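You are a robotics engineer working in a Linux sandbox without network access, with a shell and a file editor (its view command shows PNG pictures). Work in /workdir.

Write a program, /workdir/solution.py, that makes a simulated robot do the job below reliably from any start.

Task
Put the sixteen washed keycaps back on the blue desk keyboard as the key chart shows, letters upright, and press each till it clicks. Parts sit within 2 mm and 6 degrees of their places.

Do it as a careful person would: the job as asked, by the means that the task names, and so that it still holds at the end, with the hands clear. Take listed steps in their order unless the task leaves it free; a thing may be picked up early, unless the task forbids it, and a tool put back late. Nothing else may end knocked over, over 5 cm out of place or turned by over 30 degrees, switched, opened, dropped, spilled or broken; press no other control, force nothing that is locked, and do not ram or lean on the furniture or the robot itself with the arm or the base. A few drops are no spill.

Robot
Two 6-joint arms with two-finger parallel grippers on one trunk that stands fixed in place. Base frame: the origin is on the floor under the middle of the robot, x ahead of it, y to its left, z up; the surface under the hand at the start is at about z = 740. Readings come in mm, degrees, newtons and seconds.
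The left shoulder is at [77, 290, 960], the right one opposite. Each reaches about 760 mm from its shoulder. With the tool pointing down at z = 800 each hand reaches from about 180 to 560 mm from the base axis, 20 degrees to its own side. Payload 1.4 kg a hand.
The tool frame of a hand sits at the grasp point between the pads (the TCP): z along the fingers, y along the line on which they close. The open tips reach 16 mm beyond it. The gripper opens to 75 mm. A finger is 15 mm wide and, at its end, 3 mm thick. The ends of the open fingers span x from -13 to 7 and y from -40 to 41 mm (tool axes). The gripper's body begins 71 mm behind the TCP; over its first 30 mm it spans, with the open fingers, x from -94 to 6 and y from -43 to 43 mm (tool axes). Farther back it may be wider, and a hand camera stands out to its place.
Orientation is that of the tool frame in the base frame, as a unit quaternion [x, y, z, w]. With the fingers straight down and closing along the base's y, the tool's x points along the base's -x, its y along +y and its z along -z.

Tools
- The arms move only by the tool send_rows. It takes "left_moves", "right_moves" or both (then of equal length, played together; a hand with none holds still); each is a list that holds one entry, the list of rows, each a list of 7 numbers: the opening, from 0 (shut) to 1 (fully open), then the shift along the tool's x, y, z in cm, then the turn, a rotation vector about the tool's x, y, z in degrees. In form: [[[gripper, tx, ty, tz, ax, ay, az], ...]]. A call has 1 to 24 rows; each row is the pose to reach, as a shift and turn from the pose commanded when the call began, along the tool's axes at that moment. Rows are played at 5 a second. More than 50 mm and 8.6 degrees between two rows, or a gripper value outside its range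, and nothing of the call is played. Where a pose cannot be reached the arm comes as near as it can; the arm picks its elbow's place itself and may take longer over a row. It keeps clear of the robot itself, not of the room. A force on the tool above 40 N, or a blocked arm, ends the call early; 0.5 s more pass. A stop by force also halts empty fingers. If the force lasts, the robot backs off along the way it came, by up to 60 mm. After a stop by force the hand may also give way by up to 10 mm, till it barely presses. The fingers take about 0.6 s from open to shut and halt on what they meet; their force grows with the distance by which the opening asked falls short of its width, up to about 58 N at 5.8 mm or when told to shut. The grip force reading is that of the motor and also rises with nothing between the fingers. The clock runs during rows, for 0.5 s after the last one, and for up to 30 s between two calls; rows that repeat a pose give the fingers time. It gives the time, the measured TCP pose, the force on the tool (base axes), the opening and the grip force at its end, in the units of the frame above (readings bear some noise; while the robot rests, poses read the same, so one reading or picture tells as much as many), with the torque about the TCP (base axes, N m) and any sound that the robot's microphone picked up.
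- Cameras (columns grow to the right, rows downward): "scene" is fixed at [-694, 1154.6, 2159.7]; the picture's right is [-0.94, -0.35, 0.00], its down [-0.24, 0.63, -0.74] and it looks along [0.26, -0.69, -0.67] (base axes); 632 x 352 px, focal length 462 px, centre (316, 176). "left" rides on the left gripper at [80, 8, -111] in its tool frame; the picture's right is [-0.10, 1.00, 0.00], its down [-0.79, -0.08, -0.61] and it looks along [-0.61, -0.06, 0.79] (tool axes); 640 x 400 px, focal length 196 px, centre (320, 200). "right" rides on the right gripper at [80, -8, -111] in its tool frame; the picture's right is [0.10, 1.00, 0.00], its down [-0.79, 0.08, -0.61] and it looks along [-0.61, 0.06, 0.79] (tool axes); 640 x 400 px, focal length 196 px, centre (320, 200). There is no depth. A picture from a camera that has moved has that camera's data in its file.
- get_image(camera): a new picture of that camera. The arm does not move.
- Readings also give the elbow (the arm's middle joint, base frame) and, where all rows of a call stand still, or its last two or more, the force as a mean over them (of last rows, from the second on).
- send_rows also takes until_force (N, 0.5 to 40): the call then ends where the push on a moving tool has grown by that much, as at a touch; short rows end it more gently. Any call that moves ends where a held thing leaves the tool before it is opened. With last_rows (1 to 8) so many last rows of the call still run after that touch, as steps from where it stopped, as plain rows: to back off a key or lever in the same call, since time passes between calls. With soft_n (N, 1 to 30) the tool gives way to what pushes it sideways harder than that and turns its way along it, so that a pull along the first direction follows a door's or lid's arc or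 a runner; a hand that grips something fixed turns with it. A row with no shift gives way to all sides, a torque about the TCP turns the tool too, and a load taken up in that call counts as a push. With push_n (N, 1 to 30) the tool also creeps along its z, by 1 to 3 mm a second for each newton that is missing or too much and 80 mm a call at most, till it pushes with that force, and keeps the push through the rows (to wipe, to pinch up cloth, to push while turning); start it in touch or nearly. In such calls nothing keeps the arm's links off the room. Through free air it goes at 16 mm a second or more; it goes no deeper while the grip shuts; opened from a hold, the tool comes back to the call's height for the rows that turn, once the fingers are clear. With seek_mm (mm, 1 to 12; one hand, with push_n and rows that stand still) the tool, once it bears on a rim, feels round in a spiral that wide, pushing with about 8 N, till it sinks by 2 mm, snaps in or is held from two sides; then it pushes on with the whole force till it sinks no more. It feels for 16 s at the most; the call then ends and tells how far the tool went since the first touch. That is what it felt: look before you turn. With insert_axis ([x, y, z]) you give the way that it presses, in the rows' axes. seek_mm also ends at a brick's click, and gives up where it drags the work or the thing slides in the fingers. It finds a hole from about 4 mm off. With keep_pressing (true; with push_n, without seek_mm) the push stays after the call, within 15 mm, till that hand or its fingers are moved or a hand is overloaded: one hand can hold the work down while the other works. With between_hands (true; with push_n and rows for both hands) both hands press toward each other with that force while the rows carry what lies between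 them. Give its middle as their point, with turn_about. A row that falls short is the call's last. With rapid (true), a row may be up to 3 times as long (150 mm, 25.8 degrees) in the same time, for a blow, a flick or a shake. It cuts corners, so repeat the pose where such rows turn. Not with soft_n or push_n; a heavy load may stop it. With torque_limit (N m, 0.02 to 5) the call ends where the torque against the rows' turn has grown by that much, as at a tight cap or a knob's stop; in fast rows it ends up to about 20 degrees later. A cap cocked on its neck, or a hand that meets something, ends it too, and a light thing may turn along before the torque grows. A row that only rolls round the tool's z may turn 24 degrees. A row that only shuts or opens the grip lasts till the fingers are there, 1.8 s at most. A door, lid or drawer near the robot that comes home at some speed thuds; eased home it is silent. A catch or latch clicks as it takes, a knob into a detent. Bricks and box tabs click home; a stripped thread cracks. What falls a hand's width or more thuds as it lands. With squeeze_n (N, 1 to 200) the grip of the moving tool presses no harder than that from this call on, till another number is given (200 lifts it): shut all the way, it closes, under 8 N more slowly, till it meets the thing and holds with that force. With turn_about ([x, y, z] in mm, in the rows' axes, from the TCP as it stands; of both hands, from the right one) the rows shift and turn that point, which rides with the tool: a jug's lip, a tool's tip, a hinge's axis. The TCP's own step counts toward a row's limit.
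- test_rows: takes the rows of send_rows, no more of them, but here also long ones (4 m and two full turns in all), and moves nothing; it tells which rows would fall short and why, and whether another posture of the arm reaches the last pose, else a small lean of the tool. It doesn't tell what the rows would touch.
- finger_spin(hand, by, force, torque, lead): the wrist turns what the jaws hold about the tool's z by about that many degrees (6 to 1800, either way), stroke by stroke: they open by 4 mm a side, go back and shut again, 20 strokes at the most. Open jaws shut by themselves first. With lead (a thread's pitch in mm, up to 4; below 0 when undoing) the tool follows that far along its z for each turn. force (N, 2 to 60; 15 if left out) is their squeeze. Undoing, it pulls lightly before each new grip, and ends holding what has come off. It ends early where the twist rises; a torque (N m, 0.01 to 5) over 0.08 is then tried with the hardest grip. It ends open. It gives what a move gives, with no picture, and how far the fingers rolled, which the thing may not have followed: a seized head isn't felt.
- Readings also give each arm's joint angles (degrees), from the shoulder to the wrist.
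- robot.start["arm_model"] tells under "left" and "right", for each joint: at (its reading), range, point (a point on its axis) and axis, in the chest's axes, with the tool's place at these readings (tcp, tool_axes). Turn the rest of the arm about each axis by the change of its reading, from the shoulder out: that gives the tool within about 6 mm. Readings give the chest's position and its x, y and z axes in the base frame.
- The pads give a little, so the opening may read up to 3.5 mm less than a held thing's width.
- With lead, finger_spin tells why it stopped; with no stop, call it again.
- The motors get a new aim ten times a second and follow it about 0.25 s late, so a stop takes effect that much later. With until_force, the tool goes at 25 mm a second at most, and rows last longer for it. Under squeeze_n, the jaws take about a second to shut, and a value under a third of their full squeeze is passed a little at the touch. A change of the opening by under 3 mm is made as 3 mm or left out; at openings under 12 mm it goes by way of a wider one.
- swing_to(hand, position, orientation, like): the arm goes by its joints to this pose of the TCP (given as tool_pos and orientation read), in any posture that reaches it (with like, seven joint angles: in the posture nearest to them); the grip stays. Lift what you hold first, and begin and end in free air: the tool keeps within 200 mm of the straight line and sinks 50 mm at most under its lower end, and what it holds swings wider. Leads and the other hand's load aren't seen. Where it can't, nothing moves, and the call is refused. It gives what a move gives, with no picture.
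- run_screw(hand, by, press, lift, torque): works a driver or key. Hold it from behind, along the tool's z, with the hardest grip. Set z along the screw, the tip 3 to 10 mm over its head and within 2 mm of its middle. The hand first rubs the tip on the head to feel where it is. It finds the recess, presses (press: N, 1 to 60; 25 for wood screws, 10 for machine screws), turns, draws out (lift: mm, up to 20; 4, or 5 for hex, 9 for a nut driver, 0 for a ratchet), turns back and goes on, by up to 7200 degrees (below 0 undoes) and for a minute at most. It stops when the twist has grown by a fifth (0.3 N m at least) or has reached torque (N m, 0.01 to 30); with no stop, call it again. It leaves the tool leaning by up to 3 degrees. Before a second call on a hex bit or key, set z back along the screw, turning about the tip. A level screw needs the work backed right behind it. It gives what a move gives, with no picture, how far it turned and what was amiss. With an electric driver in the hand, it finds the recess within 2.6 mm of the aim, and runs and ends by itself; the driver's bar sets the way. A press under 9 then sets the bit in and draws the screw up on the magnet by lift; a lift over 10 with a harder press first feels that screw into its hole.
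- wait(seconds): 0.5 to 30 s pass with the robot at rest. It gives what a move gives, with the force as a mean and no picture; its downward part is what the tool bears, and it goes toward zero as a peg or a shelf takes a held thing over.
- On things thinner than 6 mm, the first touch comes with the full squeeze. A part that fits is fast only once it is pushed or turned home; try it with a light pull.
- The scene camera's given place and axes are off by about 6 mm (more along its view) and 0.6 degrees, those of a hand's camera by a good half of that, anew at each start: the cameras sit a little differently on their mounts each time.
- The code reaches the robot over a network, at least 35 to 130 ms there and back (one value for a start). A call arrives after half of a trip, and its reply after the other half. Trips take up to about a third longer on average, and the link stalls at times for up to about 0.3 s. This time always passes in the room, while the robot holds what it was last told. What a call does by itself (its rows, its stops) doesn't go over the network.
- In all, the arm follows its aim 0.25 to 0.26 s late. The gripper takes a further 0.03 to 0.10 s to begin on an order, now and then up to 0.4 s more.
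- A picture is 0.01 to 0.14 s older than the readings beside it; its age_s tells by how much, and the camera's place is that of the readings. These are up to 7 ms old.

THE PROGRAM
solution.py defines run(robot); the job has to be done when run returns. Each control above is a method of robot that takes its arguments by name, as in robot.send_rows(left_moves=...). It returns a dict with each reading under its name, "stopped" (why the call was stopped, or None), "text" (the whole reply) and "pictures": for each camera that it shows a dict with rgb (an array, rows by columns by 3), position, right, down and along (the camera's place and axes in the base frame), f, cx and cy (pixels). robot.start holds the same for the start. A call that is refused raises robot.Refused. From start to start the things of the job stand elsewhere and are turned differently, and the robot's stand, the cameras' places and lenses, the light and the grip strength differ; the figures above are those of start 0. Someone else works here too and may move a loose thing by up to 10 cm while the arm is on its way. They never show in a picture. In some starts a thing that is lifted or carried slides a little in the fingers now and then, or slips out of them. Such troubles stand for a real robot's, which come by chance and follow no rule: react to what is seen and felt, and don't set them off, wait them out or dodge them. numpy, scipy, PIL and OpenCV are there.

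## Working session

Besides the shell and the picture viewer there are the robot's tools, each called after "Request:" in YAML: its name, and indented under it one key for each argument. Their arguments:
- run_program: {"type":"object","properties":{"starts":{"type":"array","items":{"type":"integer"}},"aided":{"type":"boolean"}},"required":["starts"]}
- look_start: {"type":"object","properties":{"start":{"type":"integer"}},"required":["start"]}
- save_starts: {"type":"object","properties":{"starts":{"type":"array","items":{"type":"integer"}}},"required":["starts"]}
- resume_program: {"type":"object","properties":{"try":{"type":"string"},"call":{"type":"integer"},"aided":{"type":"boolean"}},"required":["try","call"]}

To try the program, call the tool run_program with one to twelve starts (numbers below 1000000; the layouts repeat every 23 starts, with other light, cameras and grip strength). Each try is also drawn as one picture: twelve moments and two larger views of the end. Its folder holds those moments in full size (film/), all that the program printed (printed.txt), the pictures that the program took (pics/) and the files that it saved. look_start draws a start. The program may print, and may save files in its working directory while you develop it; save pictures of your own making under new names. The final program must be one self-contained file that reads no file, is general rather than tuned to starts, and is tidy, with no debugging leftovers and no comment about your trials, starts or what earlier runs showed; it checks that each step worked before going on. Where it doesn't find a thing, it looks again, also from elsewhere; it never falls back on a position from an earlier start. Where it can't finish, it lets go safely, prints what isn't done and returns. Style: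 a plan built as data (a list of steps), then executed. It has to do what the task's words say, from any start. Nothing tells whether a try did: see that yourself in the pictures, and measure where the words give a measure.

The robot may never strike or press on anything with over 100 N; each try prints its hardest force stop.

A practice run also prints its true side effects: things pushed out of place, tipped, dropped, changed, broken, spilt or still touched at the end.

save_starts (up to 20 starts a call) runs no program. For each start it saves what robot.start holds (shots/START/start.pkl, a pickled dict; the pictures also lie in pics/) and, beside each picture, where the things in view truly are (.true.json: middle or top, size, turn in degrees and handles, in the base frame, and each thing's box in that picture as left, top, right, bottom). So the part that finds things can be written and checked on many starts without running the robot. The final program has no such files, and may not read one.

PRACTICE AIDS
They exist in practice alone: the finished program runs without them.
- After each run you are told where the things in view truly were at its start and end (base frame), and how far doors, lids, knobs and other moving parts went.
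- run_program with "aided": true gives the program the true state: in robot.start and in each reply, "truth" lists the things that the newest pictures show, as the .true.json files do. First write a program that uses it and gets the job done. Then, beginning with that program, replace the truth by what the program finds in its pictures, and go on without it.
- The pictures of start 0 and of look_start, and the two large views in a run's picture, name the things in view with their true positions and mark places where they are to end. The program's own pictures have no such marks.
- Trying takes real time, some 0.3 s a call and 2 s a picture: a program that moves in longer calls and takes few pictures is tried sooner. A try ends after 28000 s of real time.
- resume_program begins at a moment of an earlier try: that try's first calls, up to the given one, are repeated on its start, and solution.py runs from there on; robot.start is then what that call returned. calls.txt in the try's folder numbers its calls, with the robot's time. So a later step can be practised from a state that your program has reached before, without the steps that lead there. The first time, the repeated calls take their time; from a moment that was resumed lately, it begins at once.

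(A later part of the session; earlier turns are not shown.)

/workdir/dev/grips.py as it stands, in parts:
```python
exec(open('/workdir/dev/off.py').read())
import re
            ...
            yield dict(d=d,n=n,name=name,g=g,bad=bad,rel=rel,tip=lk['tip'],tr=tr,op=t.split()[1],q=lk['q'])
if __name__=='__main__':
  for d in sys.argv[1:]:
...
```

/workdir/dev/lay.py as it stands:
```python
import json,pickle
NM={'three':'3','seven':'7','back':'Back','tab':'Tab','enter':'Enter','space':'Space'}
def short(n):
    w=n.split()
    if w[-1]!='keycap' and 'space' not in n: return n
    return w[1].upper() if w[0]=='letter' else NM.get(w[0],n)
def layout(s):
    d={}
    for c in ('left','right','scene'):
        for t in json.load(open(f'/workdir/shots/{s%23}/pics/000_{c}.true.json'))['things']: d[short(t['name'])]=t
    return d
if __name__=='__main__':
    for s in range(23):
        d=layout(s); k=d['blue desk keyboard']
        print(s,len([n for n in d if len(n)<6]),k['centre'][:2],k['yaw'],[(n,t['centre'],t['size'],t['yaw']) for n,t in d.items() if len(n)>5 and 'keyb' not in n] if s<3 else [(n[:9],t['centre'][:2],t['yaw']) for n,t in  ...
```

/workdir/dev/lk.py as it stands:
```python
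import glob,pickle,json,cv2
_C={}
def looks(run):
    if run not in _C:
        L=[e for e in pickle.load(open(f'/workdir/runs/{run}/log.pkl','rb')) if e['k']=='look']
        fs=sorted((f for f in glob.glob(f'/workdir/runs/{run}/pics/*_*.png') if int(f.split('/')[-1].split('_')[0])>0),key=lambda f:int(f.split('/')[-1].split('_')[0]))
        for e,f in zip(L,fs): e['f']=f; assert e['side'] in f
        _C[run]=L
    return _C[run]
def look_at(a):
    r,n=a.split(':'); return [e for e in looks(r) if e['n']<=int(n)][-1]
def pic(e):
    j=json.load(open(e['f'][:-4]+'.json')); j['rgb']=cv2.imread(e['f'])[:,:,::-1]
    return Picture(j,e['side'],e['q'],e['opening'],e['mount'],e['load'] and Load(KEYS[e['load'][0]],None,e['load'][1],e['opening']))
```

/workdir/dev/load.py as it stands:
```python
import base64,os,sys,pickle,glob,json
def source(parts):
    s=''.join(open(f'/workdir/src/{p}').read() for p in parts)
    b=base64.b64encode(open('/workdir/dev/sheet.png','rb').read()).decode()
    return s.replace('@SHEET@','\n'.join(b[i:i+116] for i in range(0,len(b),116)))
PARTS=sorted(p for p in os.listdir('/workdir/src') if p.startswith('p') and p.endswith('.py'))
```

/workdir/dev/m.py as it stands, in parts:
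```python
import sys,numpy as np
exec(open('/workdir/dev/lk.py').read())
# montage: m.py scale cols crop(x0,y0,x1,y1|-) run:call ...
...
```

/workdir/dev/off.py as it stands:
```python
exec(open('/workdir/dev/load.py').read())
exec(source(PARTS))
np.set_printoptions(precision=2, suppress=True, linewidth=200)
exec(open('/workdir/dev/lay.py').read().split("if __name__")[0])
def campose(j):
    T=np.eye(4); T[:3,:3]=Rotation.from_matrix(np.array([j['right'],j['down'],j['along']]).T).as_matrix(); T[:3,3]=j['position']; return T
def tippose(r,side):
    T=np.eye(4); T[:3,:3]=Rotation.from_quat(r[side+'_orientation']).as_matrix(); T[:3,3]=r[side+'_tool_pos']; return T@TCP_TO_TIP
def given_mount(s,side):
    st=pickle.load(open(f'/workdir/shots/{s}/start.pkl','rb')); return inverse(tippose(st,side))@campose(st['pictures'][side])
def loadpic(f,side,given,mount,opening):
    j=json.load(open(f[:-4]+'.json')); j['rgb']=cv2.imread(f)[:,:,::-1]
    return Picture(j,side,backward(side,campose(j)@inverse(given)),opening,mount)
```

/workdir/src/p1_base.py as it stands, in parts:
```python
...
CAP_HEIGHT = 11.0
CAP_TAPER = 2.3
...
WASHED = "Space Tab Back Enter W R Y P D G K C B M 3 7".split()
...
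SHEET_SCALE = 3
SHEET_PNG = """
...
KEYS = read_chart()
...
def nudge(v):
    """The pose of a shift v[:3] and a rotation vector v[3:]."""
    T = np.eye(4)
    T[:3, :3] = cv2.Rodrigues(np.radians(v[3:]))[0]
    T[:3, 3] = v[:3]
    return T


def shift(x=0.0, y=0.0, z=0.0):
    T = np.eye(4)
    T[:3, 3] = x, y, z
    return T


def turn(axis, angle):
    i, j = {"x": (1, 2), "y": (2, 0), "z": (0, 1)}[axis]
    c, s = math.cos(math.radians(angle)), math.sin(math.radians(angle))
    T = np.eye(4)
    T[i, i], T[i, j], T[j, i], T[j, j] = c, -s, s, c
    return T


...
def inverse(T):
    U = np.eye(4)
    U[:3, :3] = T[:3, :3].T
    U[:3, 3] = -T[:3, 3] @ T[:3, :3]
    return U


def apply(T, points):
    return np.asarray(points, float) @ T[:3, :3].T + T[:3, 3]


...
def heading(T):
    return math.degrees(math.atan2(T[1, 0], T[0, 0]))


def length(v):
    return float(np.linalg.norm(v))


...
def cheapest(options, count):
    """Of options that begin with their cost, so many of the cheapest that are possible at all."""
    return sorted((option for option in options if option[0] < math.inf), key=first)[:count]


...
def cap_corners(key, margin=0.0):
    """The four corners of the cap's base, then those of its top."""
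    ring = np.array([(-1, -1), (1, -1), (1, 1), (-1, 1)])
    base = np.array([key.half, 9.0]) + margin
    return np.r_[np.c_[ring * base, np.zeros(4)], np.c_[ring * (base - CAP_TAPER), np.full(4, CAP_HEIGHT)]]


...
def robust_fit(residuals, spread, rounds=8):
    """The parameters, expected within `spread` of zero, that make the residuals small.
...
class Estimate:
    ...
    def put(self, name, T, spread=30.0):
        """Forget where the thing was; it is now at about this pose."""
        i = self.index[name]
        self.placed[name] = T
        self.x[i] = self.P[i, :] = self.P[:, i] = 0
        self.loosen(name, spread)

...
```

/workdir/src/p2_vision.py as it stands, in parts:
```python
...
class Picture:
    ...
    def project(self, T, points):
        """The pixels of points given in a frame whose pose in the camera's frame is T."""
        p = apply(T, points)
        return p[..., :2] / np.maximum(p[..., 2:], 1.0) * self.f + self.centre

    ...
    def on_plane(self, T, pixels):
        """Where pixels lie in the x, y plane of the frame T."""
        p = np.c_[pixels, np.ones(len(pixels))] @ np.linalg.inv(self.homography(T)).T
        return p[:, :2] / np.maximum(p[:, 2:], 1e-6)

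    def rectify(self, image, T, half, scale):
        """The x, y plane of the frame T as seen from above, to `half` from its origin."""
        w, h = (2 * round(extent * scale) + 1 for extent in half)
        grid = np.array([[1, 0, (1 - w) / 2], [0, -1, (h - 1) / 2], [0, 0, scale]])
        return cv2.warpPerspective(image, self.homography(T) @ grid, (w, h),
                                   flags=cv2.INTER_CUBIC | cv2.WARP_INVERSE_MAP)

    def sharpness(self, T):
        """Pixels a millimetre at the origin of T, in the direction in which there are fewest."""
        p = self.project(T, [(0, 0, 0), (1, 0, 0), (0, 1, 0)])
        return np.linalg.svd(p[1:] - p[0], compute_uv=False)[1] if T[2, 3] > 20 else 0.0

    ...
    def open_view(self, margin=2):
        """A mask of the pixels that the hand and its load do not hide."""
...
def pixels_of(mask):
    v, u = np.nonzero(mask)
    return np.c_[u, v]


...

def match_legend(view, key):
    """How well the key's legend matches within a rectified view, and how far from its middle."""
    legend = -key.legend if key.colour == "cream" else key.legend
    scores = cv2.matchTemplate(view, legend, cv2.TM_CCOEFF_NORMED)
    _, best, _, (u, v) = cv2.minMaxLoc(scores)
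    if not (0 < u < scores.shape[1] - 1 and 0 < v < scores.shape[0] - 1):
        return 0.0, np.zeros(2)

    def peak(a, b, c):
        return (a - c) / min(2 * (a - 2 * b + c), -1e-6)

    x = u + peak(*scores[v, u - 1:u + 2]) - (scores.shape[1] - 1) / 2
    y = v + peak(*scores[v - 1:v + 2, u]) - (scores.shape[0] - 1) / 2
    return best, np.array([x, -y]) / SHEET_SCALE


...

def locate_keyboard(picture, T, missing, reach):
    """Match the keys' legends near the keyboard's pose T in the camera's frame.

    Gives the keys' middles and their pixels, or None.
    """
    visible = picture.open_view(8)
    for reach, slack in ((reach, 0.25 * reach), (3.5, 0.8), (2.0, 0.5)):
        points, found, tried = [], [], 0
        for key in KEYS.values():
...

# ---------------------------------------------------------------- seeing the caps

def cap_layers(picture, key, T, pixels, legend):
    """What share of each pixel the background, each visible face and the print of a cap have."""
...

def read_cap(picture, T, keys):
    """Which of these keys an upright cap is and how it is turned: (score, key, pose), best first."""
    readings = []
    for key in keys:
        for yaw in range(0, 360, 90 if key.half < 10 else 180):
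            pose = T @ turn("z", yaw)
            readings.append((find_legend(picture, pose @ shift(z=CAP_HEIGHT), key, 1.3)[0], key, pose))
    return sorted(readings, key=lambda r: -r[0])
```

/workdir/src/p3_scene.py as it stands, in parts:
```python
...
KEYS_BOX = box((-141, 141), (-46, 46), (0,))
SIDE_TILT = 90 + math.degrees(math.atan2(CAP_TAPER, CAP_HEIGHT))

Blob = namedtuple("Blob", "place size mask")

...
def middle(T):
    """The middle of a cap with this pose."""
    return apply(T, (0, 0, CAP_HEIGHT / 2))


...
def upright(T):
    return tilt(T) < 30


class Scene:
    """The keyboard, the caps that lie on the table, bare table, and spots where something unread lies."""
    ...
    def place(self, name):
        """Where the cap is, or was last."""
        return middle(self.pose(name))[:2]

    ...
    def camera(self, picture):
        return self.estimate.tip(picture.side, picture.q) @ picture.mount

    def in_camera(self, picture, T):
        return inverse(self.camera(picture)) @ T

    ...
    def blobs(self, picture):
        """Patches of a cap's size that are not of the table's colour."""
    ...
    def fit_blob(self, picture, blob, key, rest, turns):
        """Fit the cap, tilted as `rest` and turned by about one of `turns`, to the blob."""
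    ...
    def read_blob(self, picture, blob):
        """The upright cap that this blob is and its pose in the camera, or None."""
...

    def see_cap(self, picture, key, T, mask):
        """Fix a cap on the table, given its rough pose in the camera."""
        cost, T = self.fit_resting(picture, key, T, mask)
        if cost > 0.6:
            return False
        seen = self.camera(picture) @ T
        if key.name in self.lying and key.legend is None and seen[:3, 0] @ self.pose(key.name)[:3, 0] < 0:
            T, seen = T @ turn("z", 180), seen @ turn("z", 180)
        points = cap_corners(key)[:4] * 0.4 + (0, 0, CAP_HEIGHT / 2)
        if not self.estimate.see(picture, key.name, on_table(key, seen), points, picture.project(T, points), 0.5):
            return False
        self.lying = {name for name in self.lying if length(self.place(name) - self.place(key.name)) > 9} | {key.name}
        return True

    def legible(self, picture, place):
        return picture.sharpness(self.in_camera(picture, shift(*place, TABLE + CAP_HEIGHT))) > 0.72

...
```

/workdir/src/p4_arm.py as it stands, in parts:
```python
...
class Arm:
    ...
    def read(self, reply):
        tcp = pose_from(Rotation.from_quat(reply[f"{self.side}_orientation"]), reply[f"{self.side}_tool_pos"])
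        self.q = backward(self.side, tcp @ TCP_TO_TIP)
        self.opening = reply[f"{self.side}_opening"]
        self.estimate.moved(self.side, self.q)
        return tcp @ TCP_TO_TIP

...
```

View /workdir/v/a.png

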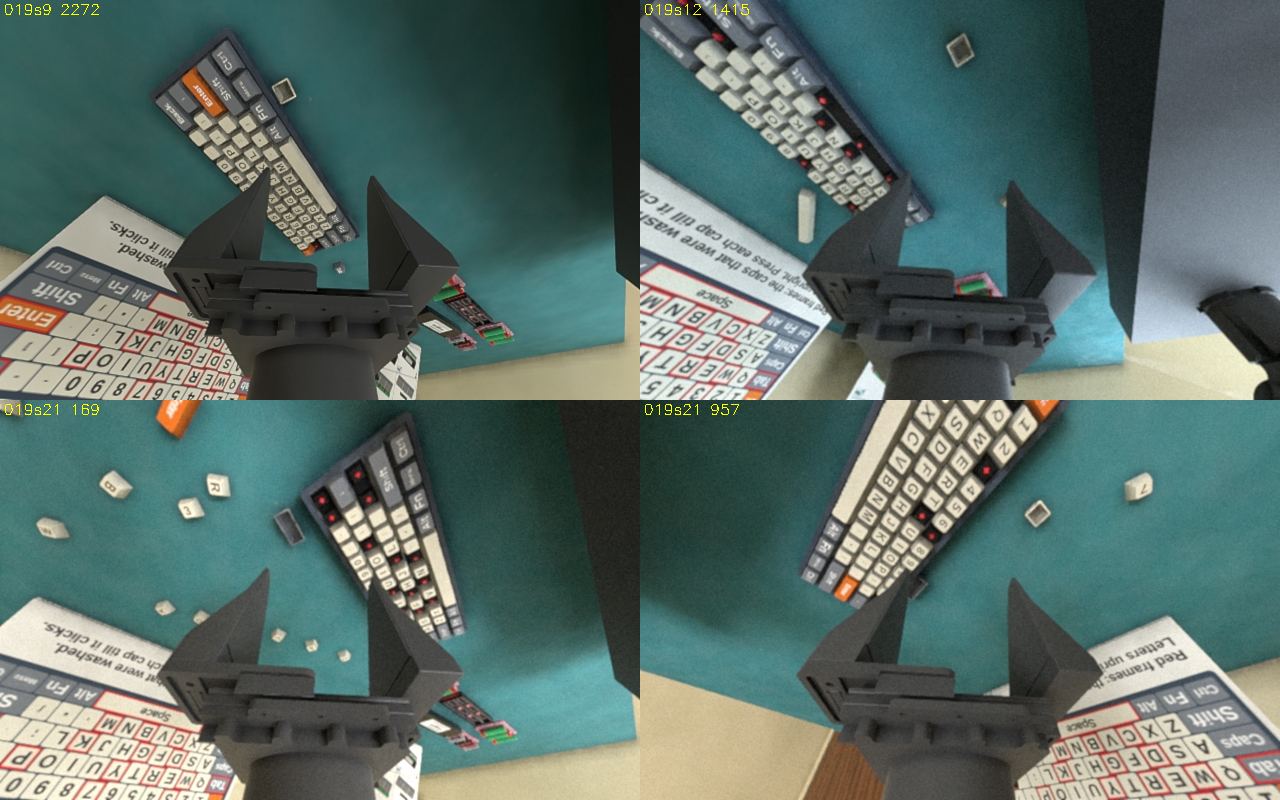

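```bash
cd /workdir && cp -r src src_v2 && python3 - <<'E'
import re
p='/workdir/src/p2_vision.py'; s=open(p).read()
a=s.index('def match_legend'); b=s.index('# ---------------------------------------------------------------- seeing the caps')
s=s[:a]+'''def detail(image):
    """An image at the sheet's scale without its slow changes of light, and without its rim."""
    return (image - cv2.GaussianBlur(image, (0, 0), 1.5 * SHEET_SCALE, borderType=cv2.BORDER_REPLICATE))[2:-2, 2:-2]


def find_legend(picture, top, key, reach):
    """How well the key's legend matches within `reach` of the middle of the frame `top`, and where."""
    half = np.array(key.legend.shape[::-1]) // 2 / SHEET_SCALE + reach
    view = np.log(np.maximum(picture.rectify(picture.grey, top, half, SHEET_SCALE), 0) + 8)
    legend = -key.legend if key.colour == "cream" else key.legend
    scores = cv2.matchTemplate(detail(view), detail(legend), cv2.TM_CCOEFF_NORMED)
    _, best, _, (u, v) = cv2.minMaxLoc(scores)
    if not (0 < u < scores.shape[1] - 1 and 0 < v < scores.shape[0] - 1):
        return 0.0, np.zeros(2)

    def peak(a, b, c):
        return (a - c) / min(2 * (a - 2 * b + c), -1e-6)

    x = u + peak(*scores[v, u - 1:u + 2]) - (scores.shape[1] - 1) / 2
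    y = v + peak(*scores[v - 1:v + 2, u]) - (scores.shape[0] - 1) / 2
    return best, np.array([x, -y]) / SHEET_SCALE


def locate_keyboard(picture, T, missing, reach):
    """Match the keys' legends near the keyboard's pose T in the camera's frame.

    Gives the keys' middles and their pixels, or None.
    """
    visible = picture.open_view(8)
    for reach, slack in ((reach, 0.25 * reach), (3.5, 0.8), (2.0, 0.5)):
        points, found, tried = [], [], 0
        for key in KEYS.values():
            top = T @ shift(key.x, key.y)
            u, v = picture.project(top, (0, 0, 0)).round().astype(int)
            if (key.legend is None or key.name in missing or not (0 <= u < visible.shape[1] and 0 <= v < visible.shape[0])
                    or not visible[v, u] or picture.sharpness(top) < 0.55):
                continue
            score, offset = find_legend(picture, top, key, reach)
            tried += 1
            if score > 0.7:
                points.append((key.x, key.y, 0))
                found.append((key.x + offset[0], key.y + offset[1], 0))
        if len(points) < 3:
            return None
        points, found = np.array(points), np.array(found)
        model = cv2.estimateAffine2D if len(points) > 7 else cv2.estimateAffinePartial2D
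        agree = model(points[:, :2].copy(), found[:, :2].copy(), ransacReprojThreshold=slack)[1].ravel() > 0
        if agree.sum() < max(3, 0.3 * len(points)):
            return None
        points, pixels = points[agree], picture.project(T, found[agree])
        x, _ = robust_fit(lambda x: (picture.project(T @ nudge(x), points) - pixels).ravel() / 0.25, [20] * 3 + [3] * 3)
        T = T @ nudge(x)
    good = np.linalg.norm(picture.project(T, points) - pixels, axis=1) < 0.6
    return (points[good], pixels[good]) if good.sum() >= max(3, 0.65 * tried) else None


'''+s[b:]
open(p,'w').write(s)
E
cat > /tmp/t9.py <<'E'
import sys
exec(open('/workdir/dev/off.py').read()); exec(open('/workdir/dev/lk.py').read())
old={}; exec(''.join(open('/workdir/src_v2/'+p).read() for p in PARTS[:4]).replace('@SHEET@',SHEET_PNG),old)
import collections,time
C=collections.Counter(); N=[]; D=[]
for r in '019_start3 019_start9 019_start12 019_start21'.split():
    LK=[e for e in looks(r) if e['board'] is not None and e['load']]
    for e in LK[::1]:
        p=pic(e); T=inverse(e['tip']@p.mount)@e['board']; miss=set(WASHED)-e['seated']
        a=old['locate_keyboard'](p,T,miss,8); b=locate_keyboard(p,T,miss,8)
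        tip=apply(inverse(e['board']),e['tip'][:3,3]); over=abs(tip[0])<150 and abs(tip[1])<55
        C[over,a is not None,b is not None]+=1
        if a and b: N.append((len(a[0]),len(b[0])))
        if over and not b: D.append((r[9:],e['n'],e['load'][0]))
        if b and len(b[0])<6: print(r[9:],e['n'],e['load'][0],len(b[0]),(p.on_plane(T,b[1])-b[0][:,:2]).mean(0),end=' | ')
print(); print(C,np.mean(N,0)); print(D)
E
python3 /tmp/t9.py
```

```text
3 195 Enter 3 [-0.35 -1.46] | 3 303 Enter 3 [-0.45 -0.93] | 3 456 Enter 3 [-0.44 -1.03] | 3 4179 7 5 [-0.51 -3.75] | 9 118 Back 4 [-2.2  -0.39] | 9 149 Back 4 [-1.14 -1.  ] | 9 202 Back 4 [-1.48 -0.43] | 9 277 Enter 5 [1.02 0.53] | 9 304 Enter 4 [-0.34 -0.52] | 9 331 Enter 3 [-1.33  0.18] | 9 357 Enter 3 [-0.66 -1.42] | 9 383 Enter 3 [-1.37 -0.07] | 9 413 Enter 5 [-0.71 -0.81] | 9 1432 Tab 4 [-2.03 -1.08] | 9 1468 Tab 3 [ 1.12 -0.73] | 9 1499 Tab 5 [-0.08 -1.23] | 9 1531 Tab 4 [ 1.07 -0.34] | 9 1561 Tab 5 [-0.22 -1.57] | 9 1592 Tab 4 [ 1.21 -0.32] | 9 1623 Tab 4 [ 0.93 -1.08] | 9 1653 Tab 3 [ 1.35 -0.88] | 9 1685 Tab 4 [ 0.68 -0.83] | 9 1716 Tab 4 [ 1.7  -0.38] | 9 1749 Tab 4 [ 0.42 -0.96] | 9 1813 R 5 [0.8  0.07] | 12 566 Enter 4 [ 1.14 -0.8 ] | 12 591 Enter 3 [-2.62  0.44] | 12 645 Enter 3 [ 1.96 -0.91] | 12 735 Enter 3 [-1.29 -0.05] | 12 786 Enter 3 [-1.8   0.39] | 12 809 Enter 4 [ 1.99 -0.57] | 12 3113 Enter 5 [-0.34 -1.35] | 12 3164 Enter 4 [-0.14 -1.21] | 12 3281 Enter 4 [-0.83 -0.67] | 
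Counter({(np.True_, True, True): 246, (np.False_, False, False): 47, (np.True_, False, True): 28, (np.False_, True, True): 25, (np.False_, True, False): 17, (np.True_, False, False): 15, (np.True_, True, False): 2, (np.False_, False, True): 1}) [25.83 23.96]
[('3', 224, 'Enter'), ('3', 249, 'Enter'), ('3', 277, 'Enter'), ('3', 330, 'Enter'), ('3', 356, 'Enter'), ('3', 379, 'Enter'), ('3', 428, 'Enter'), ('3', 482, 'Enter'), ('12', 487, 'Back'), ('12', 543, 'Enter'), ('12', 675, 'Enter'), ('12', 699, 'Enter'), ('12', 758, 'Enter'), ('12', 1172, 'P'), ('12', 3087, 'Enter'), ('21', 140, 'Back'), ('21', 657, 'P')]
```

```bash
cd /workdir && python3 - <<'E'
p='/workdir/src/p2_vision.py'; s=open(p).read()
s=s.replace('''    view = np.log(np.maximum(picture.rectify(picture.grey, top, half, SHEET_SCALE), 0) + 8)
    legend = -key.legend if key.colour == "cream" else key.legend
    scores = cv2.matchTemplate(detail(view), detail(legend), cv2.TM_CCOEFF_NORMED)
''','''    view = picture.rectify(picture.grey, top, half, SHEET_SCALE)
    legend = -key.legend if key.colour == "cream" else key.legend
    in_shade = detail(np.log(np.maximum(view, 0) + 8)), detail(legend)
    scores = max((cv2.matchTemplate(*pair, cv2.TM_CCOEFF_NORMED) for pair in ((view, legend), in_shade)), key=np.max)
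''')
open(p,'w').write(s)
E
python3 /tmp/t9.py | tail -2
cat > /tmp/t10.py <<'E'
import sys
exec(open('/workdir/dev/off.py').read()); exec(open('/workdir/dev/lk.py').read())
old={}; exec(''.join(open('/workdir/src_v2/'+p).read() for p in PARTS[:4]).replace('@SHEET@',SHEET_PNG),old)
import collections,time
def scene_of(e):
    sc=Scene(); sc.estimate.put('keyboard',e['board']); sc.has_keyboard=True; sc.seated=e['seated']; sc.camera=lambda p:e['tip']@p.mount; return sc
if __name__=='__main__':
  R=[]
  for r in sys.argv[1:]:
    LK=[e for e in looks(r) if e['board'] is not None and not e['load']]
    for e in LK[:260:3]:
        p=pic(e); sc=scene_of(e)
        for b in sc.blobs(p):
            if not sc.legible(p,b.place): continue
            t=[(n,t) for n,t in e['truth'].items() if n in WASHED and length(np.array(t['centre'][:2])-b.place)<15 and t['tilt']<5]
            if not t or t[0][0]=='Space': continue
            n,t=t[0]; key=KEYS[n]; keys=[KEYS[k] for k in WASHED if KEYS[k].half==key.half]
            c,T=sc.fit_blob(p,b,key,np.eye(4),range(0,90,15) if key.half<10 else range(0,180,10))
            if c>0.5: continue
            row=[n]
            for f in (old['read_cap'],read_cap):
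                rd=f(p,T,keys); ok=rd[0][1].name==n and abs((heading(sc.camera(p)@rd[0][2])-t['yaw']+180)%360-180)<20
                row+=[ok,rd[0][0],rd[1][0]]
            R.append(row)
  A=np.array([r[1:] for r in R],float); print(len(A))
  for o in (0,3):
    ok,a,b=A[:,o:o+3].T; acc=(a>0.75)&(1-b>1.5*(1-a)); print('accepted',acc.sum(),'wrong accepted',(acc&(ok==0)).sum(),'wrong',(ok==0).sum(),[(R[i][0],round(a[i],2),round(b[i],2)) for i in np.nonzero(ok==0)[0]][:12], collections.Counter(R[i][0] for i in np.nonzero(~acc)[0]))
E
python3 /tmp/t10.py 019_start3 019_start12 & python3 /tmp/t10.py 019_start9 019_start21; wait
```

```text
Counter({(np.True_, True, True): 248, (np.False_, True, True): 42, (np.False_, False, False): 40, (np.True_, False, True): 36, (np.False_, False, True): 8, (np.True_, False, False): 7}) [25.27 25.29]
[('3', 249, 'Enter'), ('3', 277, 'Enter'), ('3', 356, 'Enter'), ('3', 379, 'Enter'), ('3', 482, 'Enter'), ('12', 543, 'Enter'), ('21', 657, 'P')]
162
accepted 145 wrong accepted 0 wrong 6 [('7', np.float64(0.44), np.float64(0.4)), ('M', np.float64(0.0), np.float64(0.0)), ('M', np.float64(0.79), np.float64(0.79)), ('Tab', np.float64(0.37), np.float64(0.0)), ('Tab', np.float64(0.0), np.float64(0.0)), ('P', np.float64(0.07), np.float64(0.01))] Counter({'M': 4, 'B': 4, 'R': 3, 'Tab': 2, '7': 1, '3': 1, 'G': 1, 'P': 1})
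accepted 147 wrong accepted 0 wrong 7 [('7', np.float64(0.5), np.float64(0.47)), ('M', np.float64(0.38), np.float64(0.33)), ('M', np.float64(0.79), np.float64(0.79)), ('Tab', np.float64(0.37), np.float64(0.0)), ('Tab', np.float64(0.0), np.float64(0.0)), ('P', np.float64(0.26), np.float64(0.21)), ('R', np.float64(0.67), np.float64(0.59))] Counter({'M': 3, 'R': 3, 'B': 3, 'Tab': 2, '7': 1, '3': 1, 'G': 1, 'P': 1})
260
accepted 246 wrong accepted 0 wrong 4 [('Enter', np.float64(0.63), np.float64(0.0)), ('Y', np.float64(0.64), np.float64(0.6)), ('Y', np.float64(0.69), np.float64(0.68)), ('Y', np.float64(0.71), np.float64(0.57))] Counter({'G': 4, 'Y': 3, 'B': 3, '3': 2, 'Enter': 1, 'D': 1})
accepted 247 wrong accepted 0 wrong 4 [('Enter', np.float64(0.63), np.float64(0.0)), ('Y', np.float64(0.64), np.float64(0.6)), ('Y', np.float64(0.69), np.float64(0.68)), ('Y', np.float64(0.71), np.float64(0.57))] Counter({'G': 4, 'Y': 3, 'B': 3, '3': 2, 'Enter': 1})
```

```bash
cd /workdir && python3 - <<'E'
p='/workdir/src/p3_scene.py'; s=open(p).read()
s=s.replace('''    def see_cap(self, picture, key, T, mask):''','''    def read_fallen(self, picture, blob):
        """The fallen cap that this blob is if it lies on its top or a side, and its pose in the camera, or None."""
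        by_distance = sorted(self.fallen, key=lambda name: -length(self.place(name) - blob.place))
        fits = []
        for key in {KEYS[name].half: KEYS[name] for name in by_distance}.values():
            if -6 < blob.size - 2 * key.half < 16:
                for rest in RESTS[:3 if key.half < 10 else 4]:
                    cost, T = self.fit_blob(picture, blob, key, rest, range(0, 360, 15 if key.half < 30 else 5))
                    fits.append((cost, upright(rest), key, T))
        for cost, is_upright, key, T in cheapest(fits, 1):
            if cost < 0.5 and not is_upright:
                return key, T
        return None

    def see_cap(self, picture, key, T, mask):''')
s=s.replace('''SIDE_TILT = 90 + math.degrees(math.atan2(CAP_TAPER, CAP_HEIGHT))
''','''SIDE_TILT = 90 + math.degrees(math.atan2(CAP_TAPER, CAP_HEIGHT))
RESTS = (np.eye(4), turn("x", 180), turn("x", SIDE_TILT), turn("y", SIDE_TILT))  # on its base, top, side or end
''')
open(p,'w').write(s)
E
cat > /tmp/t11.py <<'E'
__name__='x'; exec(open('/tmp/t10.py').read())
def test(r,name,n0,n1,mx=14):
    k=0; FP=[]
    for e in [e for e in looks(r) if n0<=e['n']<=n1 and not e['load']]:
        p=pic(e); sc=scene_of(e); t=e['truth'].get(name); key=KEYS[name]
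        for b in sc.blobs(p):
            if not sc.legible(p,b.place): continue
            mine=t and length(np.array(t['centre'][:2])-b.place)<18
            if not mine and sc.read_blob(p,b): continue
            if not -6 < b.size - 2 * key.half < 16:
                if mine: print(e['n'],'size',b.size)
                continue
            F=[sc.fit_blob(p,b,key,rest,range(0,360,15)) for rest in RESTS[:3 if key.half<10 else 4]]; c=np.array([f[0] for f in F]); T=sc.camera(p)@F[c.argmin()][1]
            if mine and k<mx: k+=1; print(r[9:],e['n'],name,c,'err',middle(T)[:2]-t['centre'][:2],round(heading(T)),t['yaw'],t['tilt'],'sh %.1f'%p.sharpness(sc.in_camera(p,shift(*b.place,751))))
            elif not mine and c.argmin()>0 and c.min()<0.5: FP.append((e['n'],b.place.round().tolist(),c.round(2).tolist()))
    print('FP',len(FP),FP[:8])
for a in sys.argv[1:]:
    r,name,n0,n1=a.split(':'); test(r,name,int(n0),int(n1),8)
E
python3 /tmp/t11.py 019_start9:7:2270:2480 019_start12:B:1413:1600 > /tmp/o1 & python3 /tmp/t11.py 019_start21:Back:166:380 019_start21:3:955:1150 > /tmp/o2; wait; cat /tmp/o1 /tmp/o2
```

```text
9 2272 7 [0.52 0.3  0.72] err [-17.11   0.76] 72 -19.0 180 sh 1.0
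9 2275 7 [0.6  0.32 0.79] err [-16.38   2.06] 71 -19.0 180 sh 1.0
9 2426 7 [0.64 0.4  0.72] err [-17.11   2.74] 161 -19.0 180 sh 1.1
FP 5 [(2335, [505.0, 484.0], [0.22, 0.23, 0.17]), (2359, [495.0, 496.0], [0.09, 0.08, 0.09]), (2365, [679.0, 398.0], [0.12, 0.11, 0.09]), (2381, [344.0, -104.0], [0.54, 0.31, 0.67]), (2421, [344.0, -108.0], [0.45, 0.24, 0.7])]
12 1415 B [0.19 0.28 0.98] err [-12.15  -6.8 ] -180 3.0 180 sh 1.1
12 1418 B [0.45 0.28 0.8 ] err [-11.14  -5.88] 1 3.0 180 sh 1.0
12 1533 B [0.29 0.21 0.63] err [-10.89  -7.92] 1 3.0 180 sh 0.8
12 1549 B [0.69 0.57 0.65] err [-12.39  -1.01] 80 3.0 180 sh 0.7
12 1575 B [0.76 0.4  0.75] err [-11.71  -5.09] 179 3.0 180 sh 0.8
12 1579 B [0.45 0.26 0.8 ] err [-12.83  -5.59] 0 3.0 180 sh 1.1
FP 0 []
21 169 Back [0.43 0.32 0.59 1.09] err [-5.2   0.01] 71 -110.0 180 sh 0.9
21 172 Back [0.43 0.31 0.75 0.76] err [-2.17 -0.82] -110 -110.0 180 sh 1.0
21 223 Back [0.29 0.32 0.79 1.14] err [-1.93  1.31] -110 -110.0 180 sh 1.0
263 size 27.760427474975586
21 291 Back [0.37 0.36 0.35 1.09] err [-8.57  0.29] 71 -110.0 180 sh 0.8
21 294 Back [0.49 0.3  0.64 1.06] err [-2.72 -0.47] 70 -110.0 180 sh 1.1
21 376 Back [1.12 1.14 1.14 0.75] err [ -2.17 -10.28] -50 -110.0 180 sh 0.9
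FP 5 [(219, [712.0, 383.0], [0.6, 0.71, 0.48, 1.11]), (244, [708.0, 425.0], [0.39, 0.66, 0.21, 0.68]), (244, [500.0, 373.0], [0.82, 0.21, 0.39, 1.79]), (260, [342.0, -238.0], [0.6, 0.31, 0.61, 0.67]), (364, [488.0, 434.0], [0.21, 0.12, 0.26, 0.19])]
21 957 3 [0.43 0.23 0.61] err [-7.42 -0.02] -174 96.0 180 sh 0.9
21 961 3 [0.45 0.28 0.83] err [-7.4  -0.25] 6 96.0 180 sh 1.0
21 1056 3 [0.48 0.29 0.78] err [-6.25  4.38] 96 96.0 180 sh 1.0
21 1093 3 [0.25 0.3  1.02] err [-5.85 -0.33] 95 96.0 180 sh 1.2
21 1097 3 [0.48 0.29 0.86] err [-6.19  1.53] -83 96.0 180 sh 1.0
21 1104 3 [0.86 0.64 0.95] err [-2.37  5.77] -78 96.0 180 sh 0.9
FP 1 [(1111, [531.0, 437.0], [0.16, 0.16, 0.23])]
```

```bash
cd /workdir && cat > /tmp/t12.py <<'E'
__name__='x'; exec(open('/tmp/t10.py').read())
def shades(p,key,T,mask):
    px=pixels_of(mask); v=p.warmth[px[:,1],px[:,0]].astype(float); b=max(np.percentile(v,90),10); v/=b
    usual = np.array([1, 0.6, 0.6, 0.6, 0.6, 0.6, 0, 0]); trust = np.diag([0.5, 2, 2, 2, 2, 2, 0.1, 300])
    L=cap_layers(p,key,T,px,False); return np.linalg.solve(L.T@L+trust,L.T@v+trust@usual),L@np.linalg.solve(L.T@L+trust,L.T@v+trust@usual),px,v
ims=[]
for a,name,xy in (('019_start12:1415','B',(233,-69)),('019_start21:1093','3',(425,32)),('019_start21:223','Back',(354,-107)),('019_start21:260','Back',(342,-238)),('019_start9:2272','7',(345,-107))):
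    e=look_at(a); p=pic(e); sc=scene_of(e); key=KEYS[name]
    b=min(sc.blobs(p),key=lambda b:length(b.place-xy)); row=[]
    u,v=pixels_of(b.mask).mean(0).astype(int); crop=lambda im:cv2.resize(np.pad(im,((30,30),(30,30),(0,0)))[v:v+60,u:u+60],None,fx=3,fy=3,interpolation=cv2.INTER_NEAREST)
    row.append(crop(np.clip(p.rgb[...,::-1]*1.3,0,255).astype(np.uint8)))
    for rest in RESTS[:2]:
        c,T=sc.fit_blob(p,b,key,rest,range(0,360,15)); s,m,px,val=shades(p,key,T,b.mask); print(a,round(c,2),s)
        if len(row)==1:
            im=np.zeros(p.rgb.shape,np.uint8); im[px[:,1],px[:,0]]=np.clip(val*160+30,0,255)[:,None]; row.append(crop(im))
        im=np.zeros(p.rgb.shape,np.uint8); im[px[:,1],px[:,0]]=np.clip(m*160+30,0,255)[:,None]; row.append(crop(im))
    ims.append(np.hstack(row))
cv2.imwrite('/workdir/v/a.png',np.vstack(ims))
E
python3 /tmp/t12.py
```

```text
019_start12:1415 0.19 [ 0.6   1.34  1.03  1.12  1.46  0.6  -0.16  0.01]
019_start12:1415 0.28 [ 1.    0.6   0.6   0.6   0.6   1.5  -0.93  0.01]
019_start21:1093 0.25 [ 0.58  1.3   1.58  1.07  1.04  0.6  -0.13  0.01]
019_start21:1093 0.3 [ 1.    0.6   0.6   0.6   0.6   1.42 -0.86  0.02]
019_start21:223 0.29 [ 0.69  1.96  0.72  1.11  0.98  0.6  -0.21  0.02]
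019_start21:223 0.32 [ 1.    0.6   0.6   0.6   0.6   1.58 -1.    0.02]
019_start21:260 0.6 [ 0.82  1.12  0.6  -0.08  0.51  0.6   0.1   0.07]
019_start21:260 0.31 [1.   0.6  0.6  0.6  0.65 0.45 0.48 0.05]
019_start9:2272 0.52 [ 0.49  1.02  0.6   1.82  0.88  0.6   0.25 -0.01]
019_start9:2272 0.3 [ 1.    0.6   0.6   0.6   0.6   1.63 -1.06 -0.01]
```

View /workdir/v/a.png

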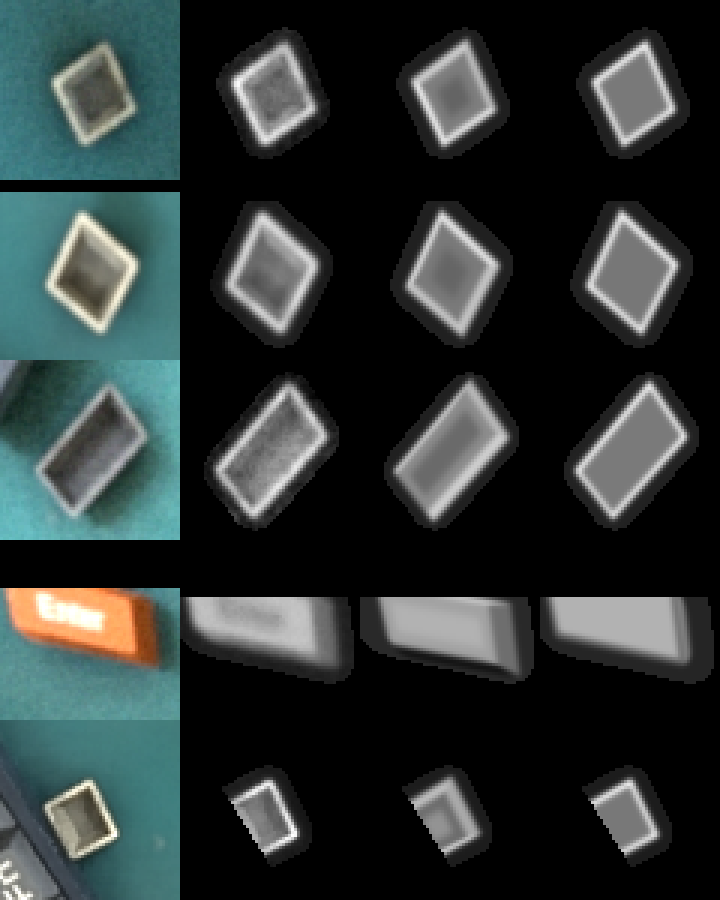

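```bash
cd /workdir && cat >> src/p2_vision.py <<'E'


def hollowness(picture, key, T):
    """By what share the middle of a cap's base is darker than its rim."""
    def warmth(inset):
        corners = cap_corners(key, -inset)[:4]
        ring = np.linspace(corners, np.roll(corners, 1, 0), 8).reshape(-1, 3)
        return map_coordinates(picture.warmth, picture.project(T, ring).T[::-1], order=1)

    return 1 - np.median(warmth(4.5)) / max(np.percentile(warmth(0.8), 35), 1.0)
E
cat > /tmp/t13.py <<'E'
__name__='x'; exec(open('/tmp/t10.py').read())
U=[];D=[]
for a in sys.argv[1:]:
    r,n0,n1,st=a.split(':')
    for e in [e for e in looks(r) if int(n0)<=e['n']<=int(n1) and not e['load'] and e['board'] is not None][::int(st)]:
        p=pic(e); sc=scene_of(e); off=(e['board'][:2,3]-e['truth']['keyboard']['centre'][:2]) if 'keyboard' in e['truth'] else 0
        for b in sc.blobs(p):
            if not sc.legible(p,b.place): continue
            t=[(n,t) for n,t in e['truth'].items() if n in WASHED and length(np.array(t['centre'][:2])+off-b.place)<15]
            if not t: continue
            n,t=t[0]; key=KEYS[n]; c,T=sc.fit_blob(p,b,key,RESTS[1],range(0,180,15 if key.half<30 else 5))
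            (D if t['tilt']>170 else U).append((round(float(hollowness(p,key,T)),2),round(c,2),n))
print('down',sorted(D)); print('up',len(U),sorted(U)[-12:])
E
python3 /tmp/t13.py 019_start9:2270:2480:1 019_start12:1413:1600:1 019_start3:20:400:4 > /tmp/o1 & python3 /tmp/t13.py 019_start21:166:380:1 019_start21:955:1150:1 019_start9:20:300:4 > /tmp/o2; wait; cat /tmp/o1 /tmp/o2
```

```text
down [(0.28, 0.31, '7'), (0.32, 0.21, 'B'), (0.36, 0.32, '7'), (0.36, 0.4, '7'), (0.38, 0.28, 'B'), (0.4, 0.3, '7'), (0.42, 0.26, 'B'), (0.47, 0.24, '7'), (0.49, 0.4, 'B'), (0.52, 0.28, 'B'), (0.52, 0.57, 'B')]
up 79 [(-0.58, 0.24, 'Space'), (-0.58, 0.56, 'M'), (-0.56, 0.72, 'D'), (-0.49, 0.42, 'R'), (-0.45, 0.58, 'M'), (-0.43, 0.42, '7'), (-0.42, 0.89, 'Tab'), (-0.41, 0.6, 'Back'), (-0.34, 0.53, 'R'), (-0.33, 0.51, 'M'), (-0.28, 0.43, 'M'), (-0.22, 0.47, 'M')]
down [(-12.84, 0.54, 'Back'), (-8.34, 0.5, 'Back'), (-1.02, 0.71, 'Back'), (-0.69, 1.02, 'Back'), (-0.65, 1.14, 'Back'), (0.11, 0.31, 'Back'), (0.25, 0.33, 'Back'), (0.25, 0.35, 'Back'), (0.26, 0.32, 'Back'), (0.31, 0.3, 'Back'), (0.36, 0.23, '3'), (0.37, 0.63, '3'), (0.39, 0.26, 'Back'), (0.4, 0.29, '3'), (0.4, 0.31, 'Back'), (0.44, 0.3, '3'), (0.47, 0.28, '3'), (0.47, 0.32, 'Back'), (0.52, 0.3, '3')]
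up 93 [(-0.44, 0.42, 'B'), (-0.43, 0.65, 'M'), (-0.41, 0.37, 'K'), (-0.4, 0.44, 'R'), (-0.39, 0.37, '7'), (-0.31, 0.36, 'K'), (-0.31, 0.36, 'Y'), (-0.25, 0.29, 'Y'), (-0.25, 0.45, 'B'), (-0.24, 0.44, 'W'), (-0.2, 0.49, 'R'), (-0.12, 0.4, 'B')]
```

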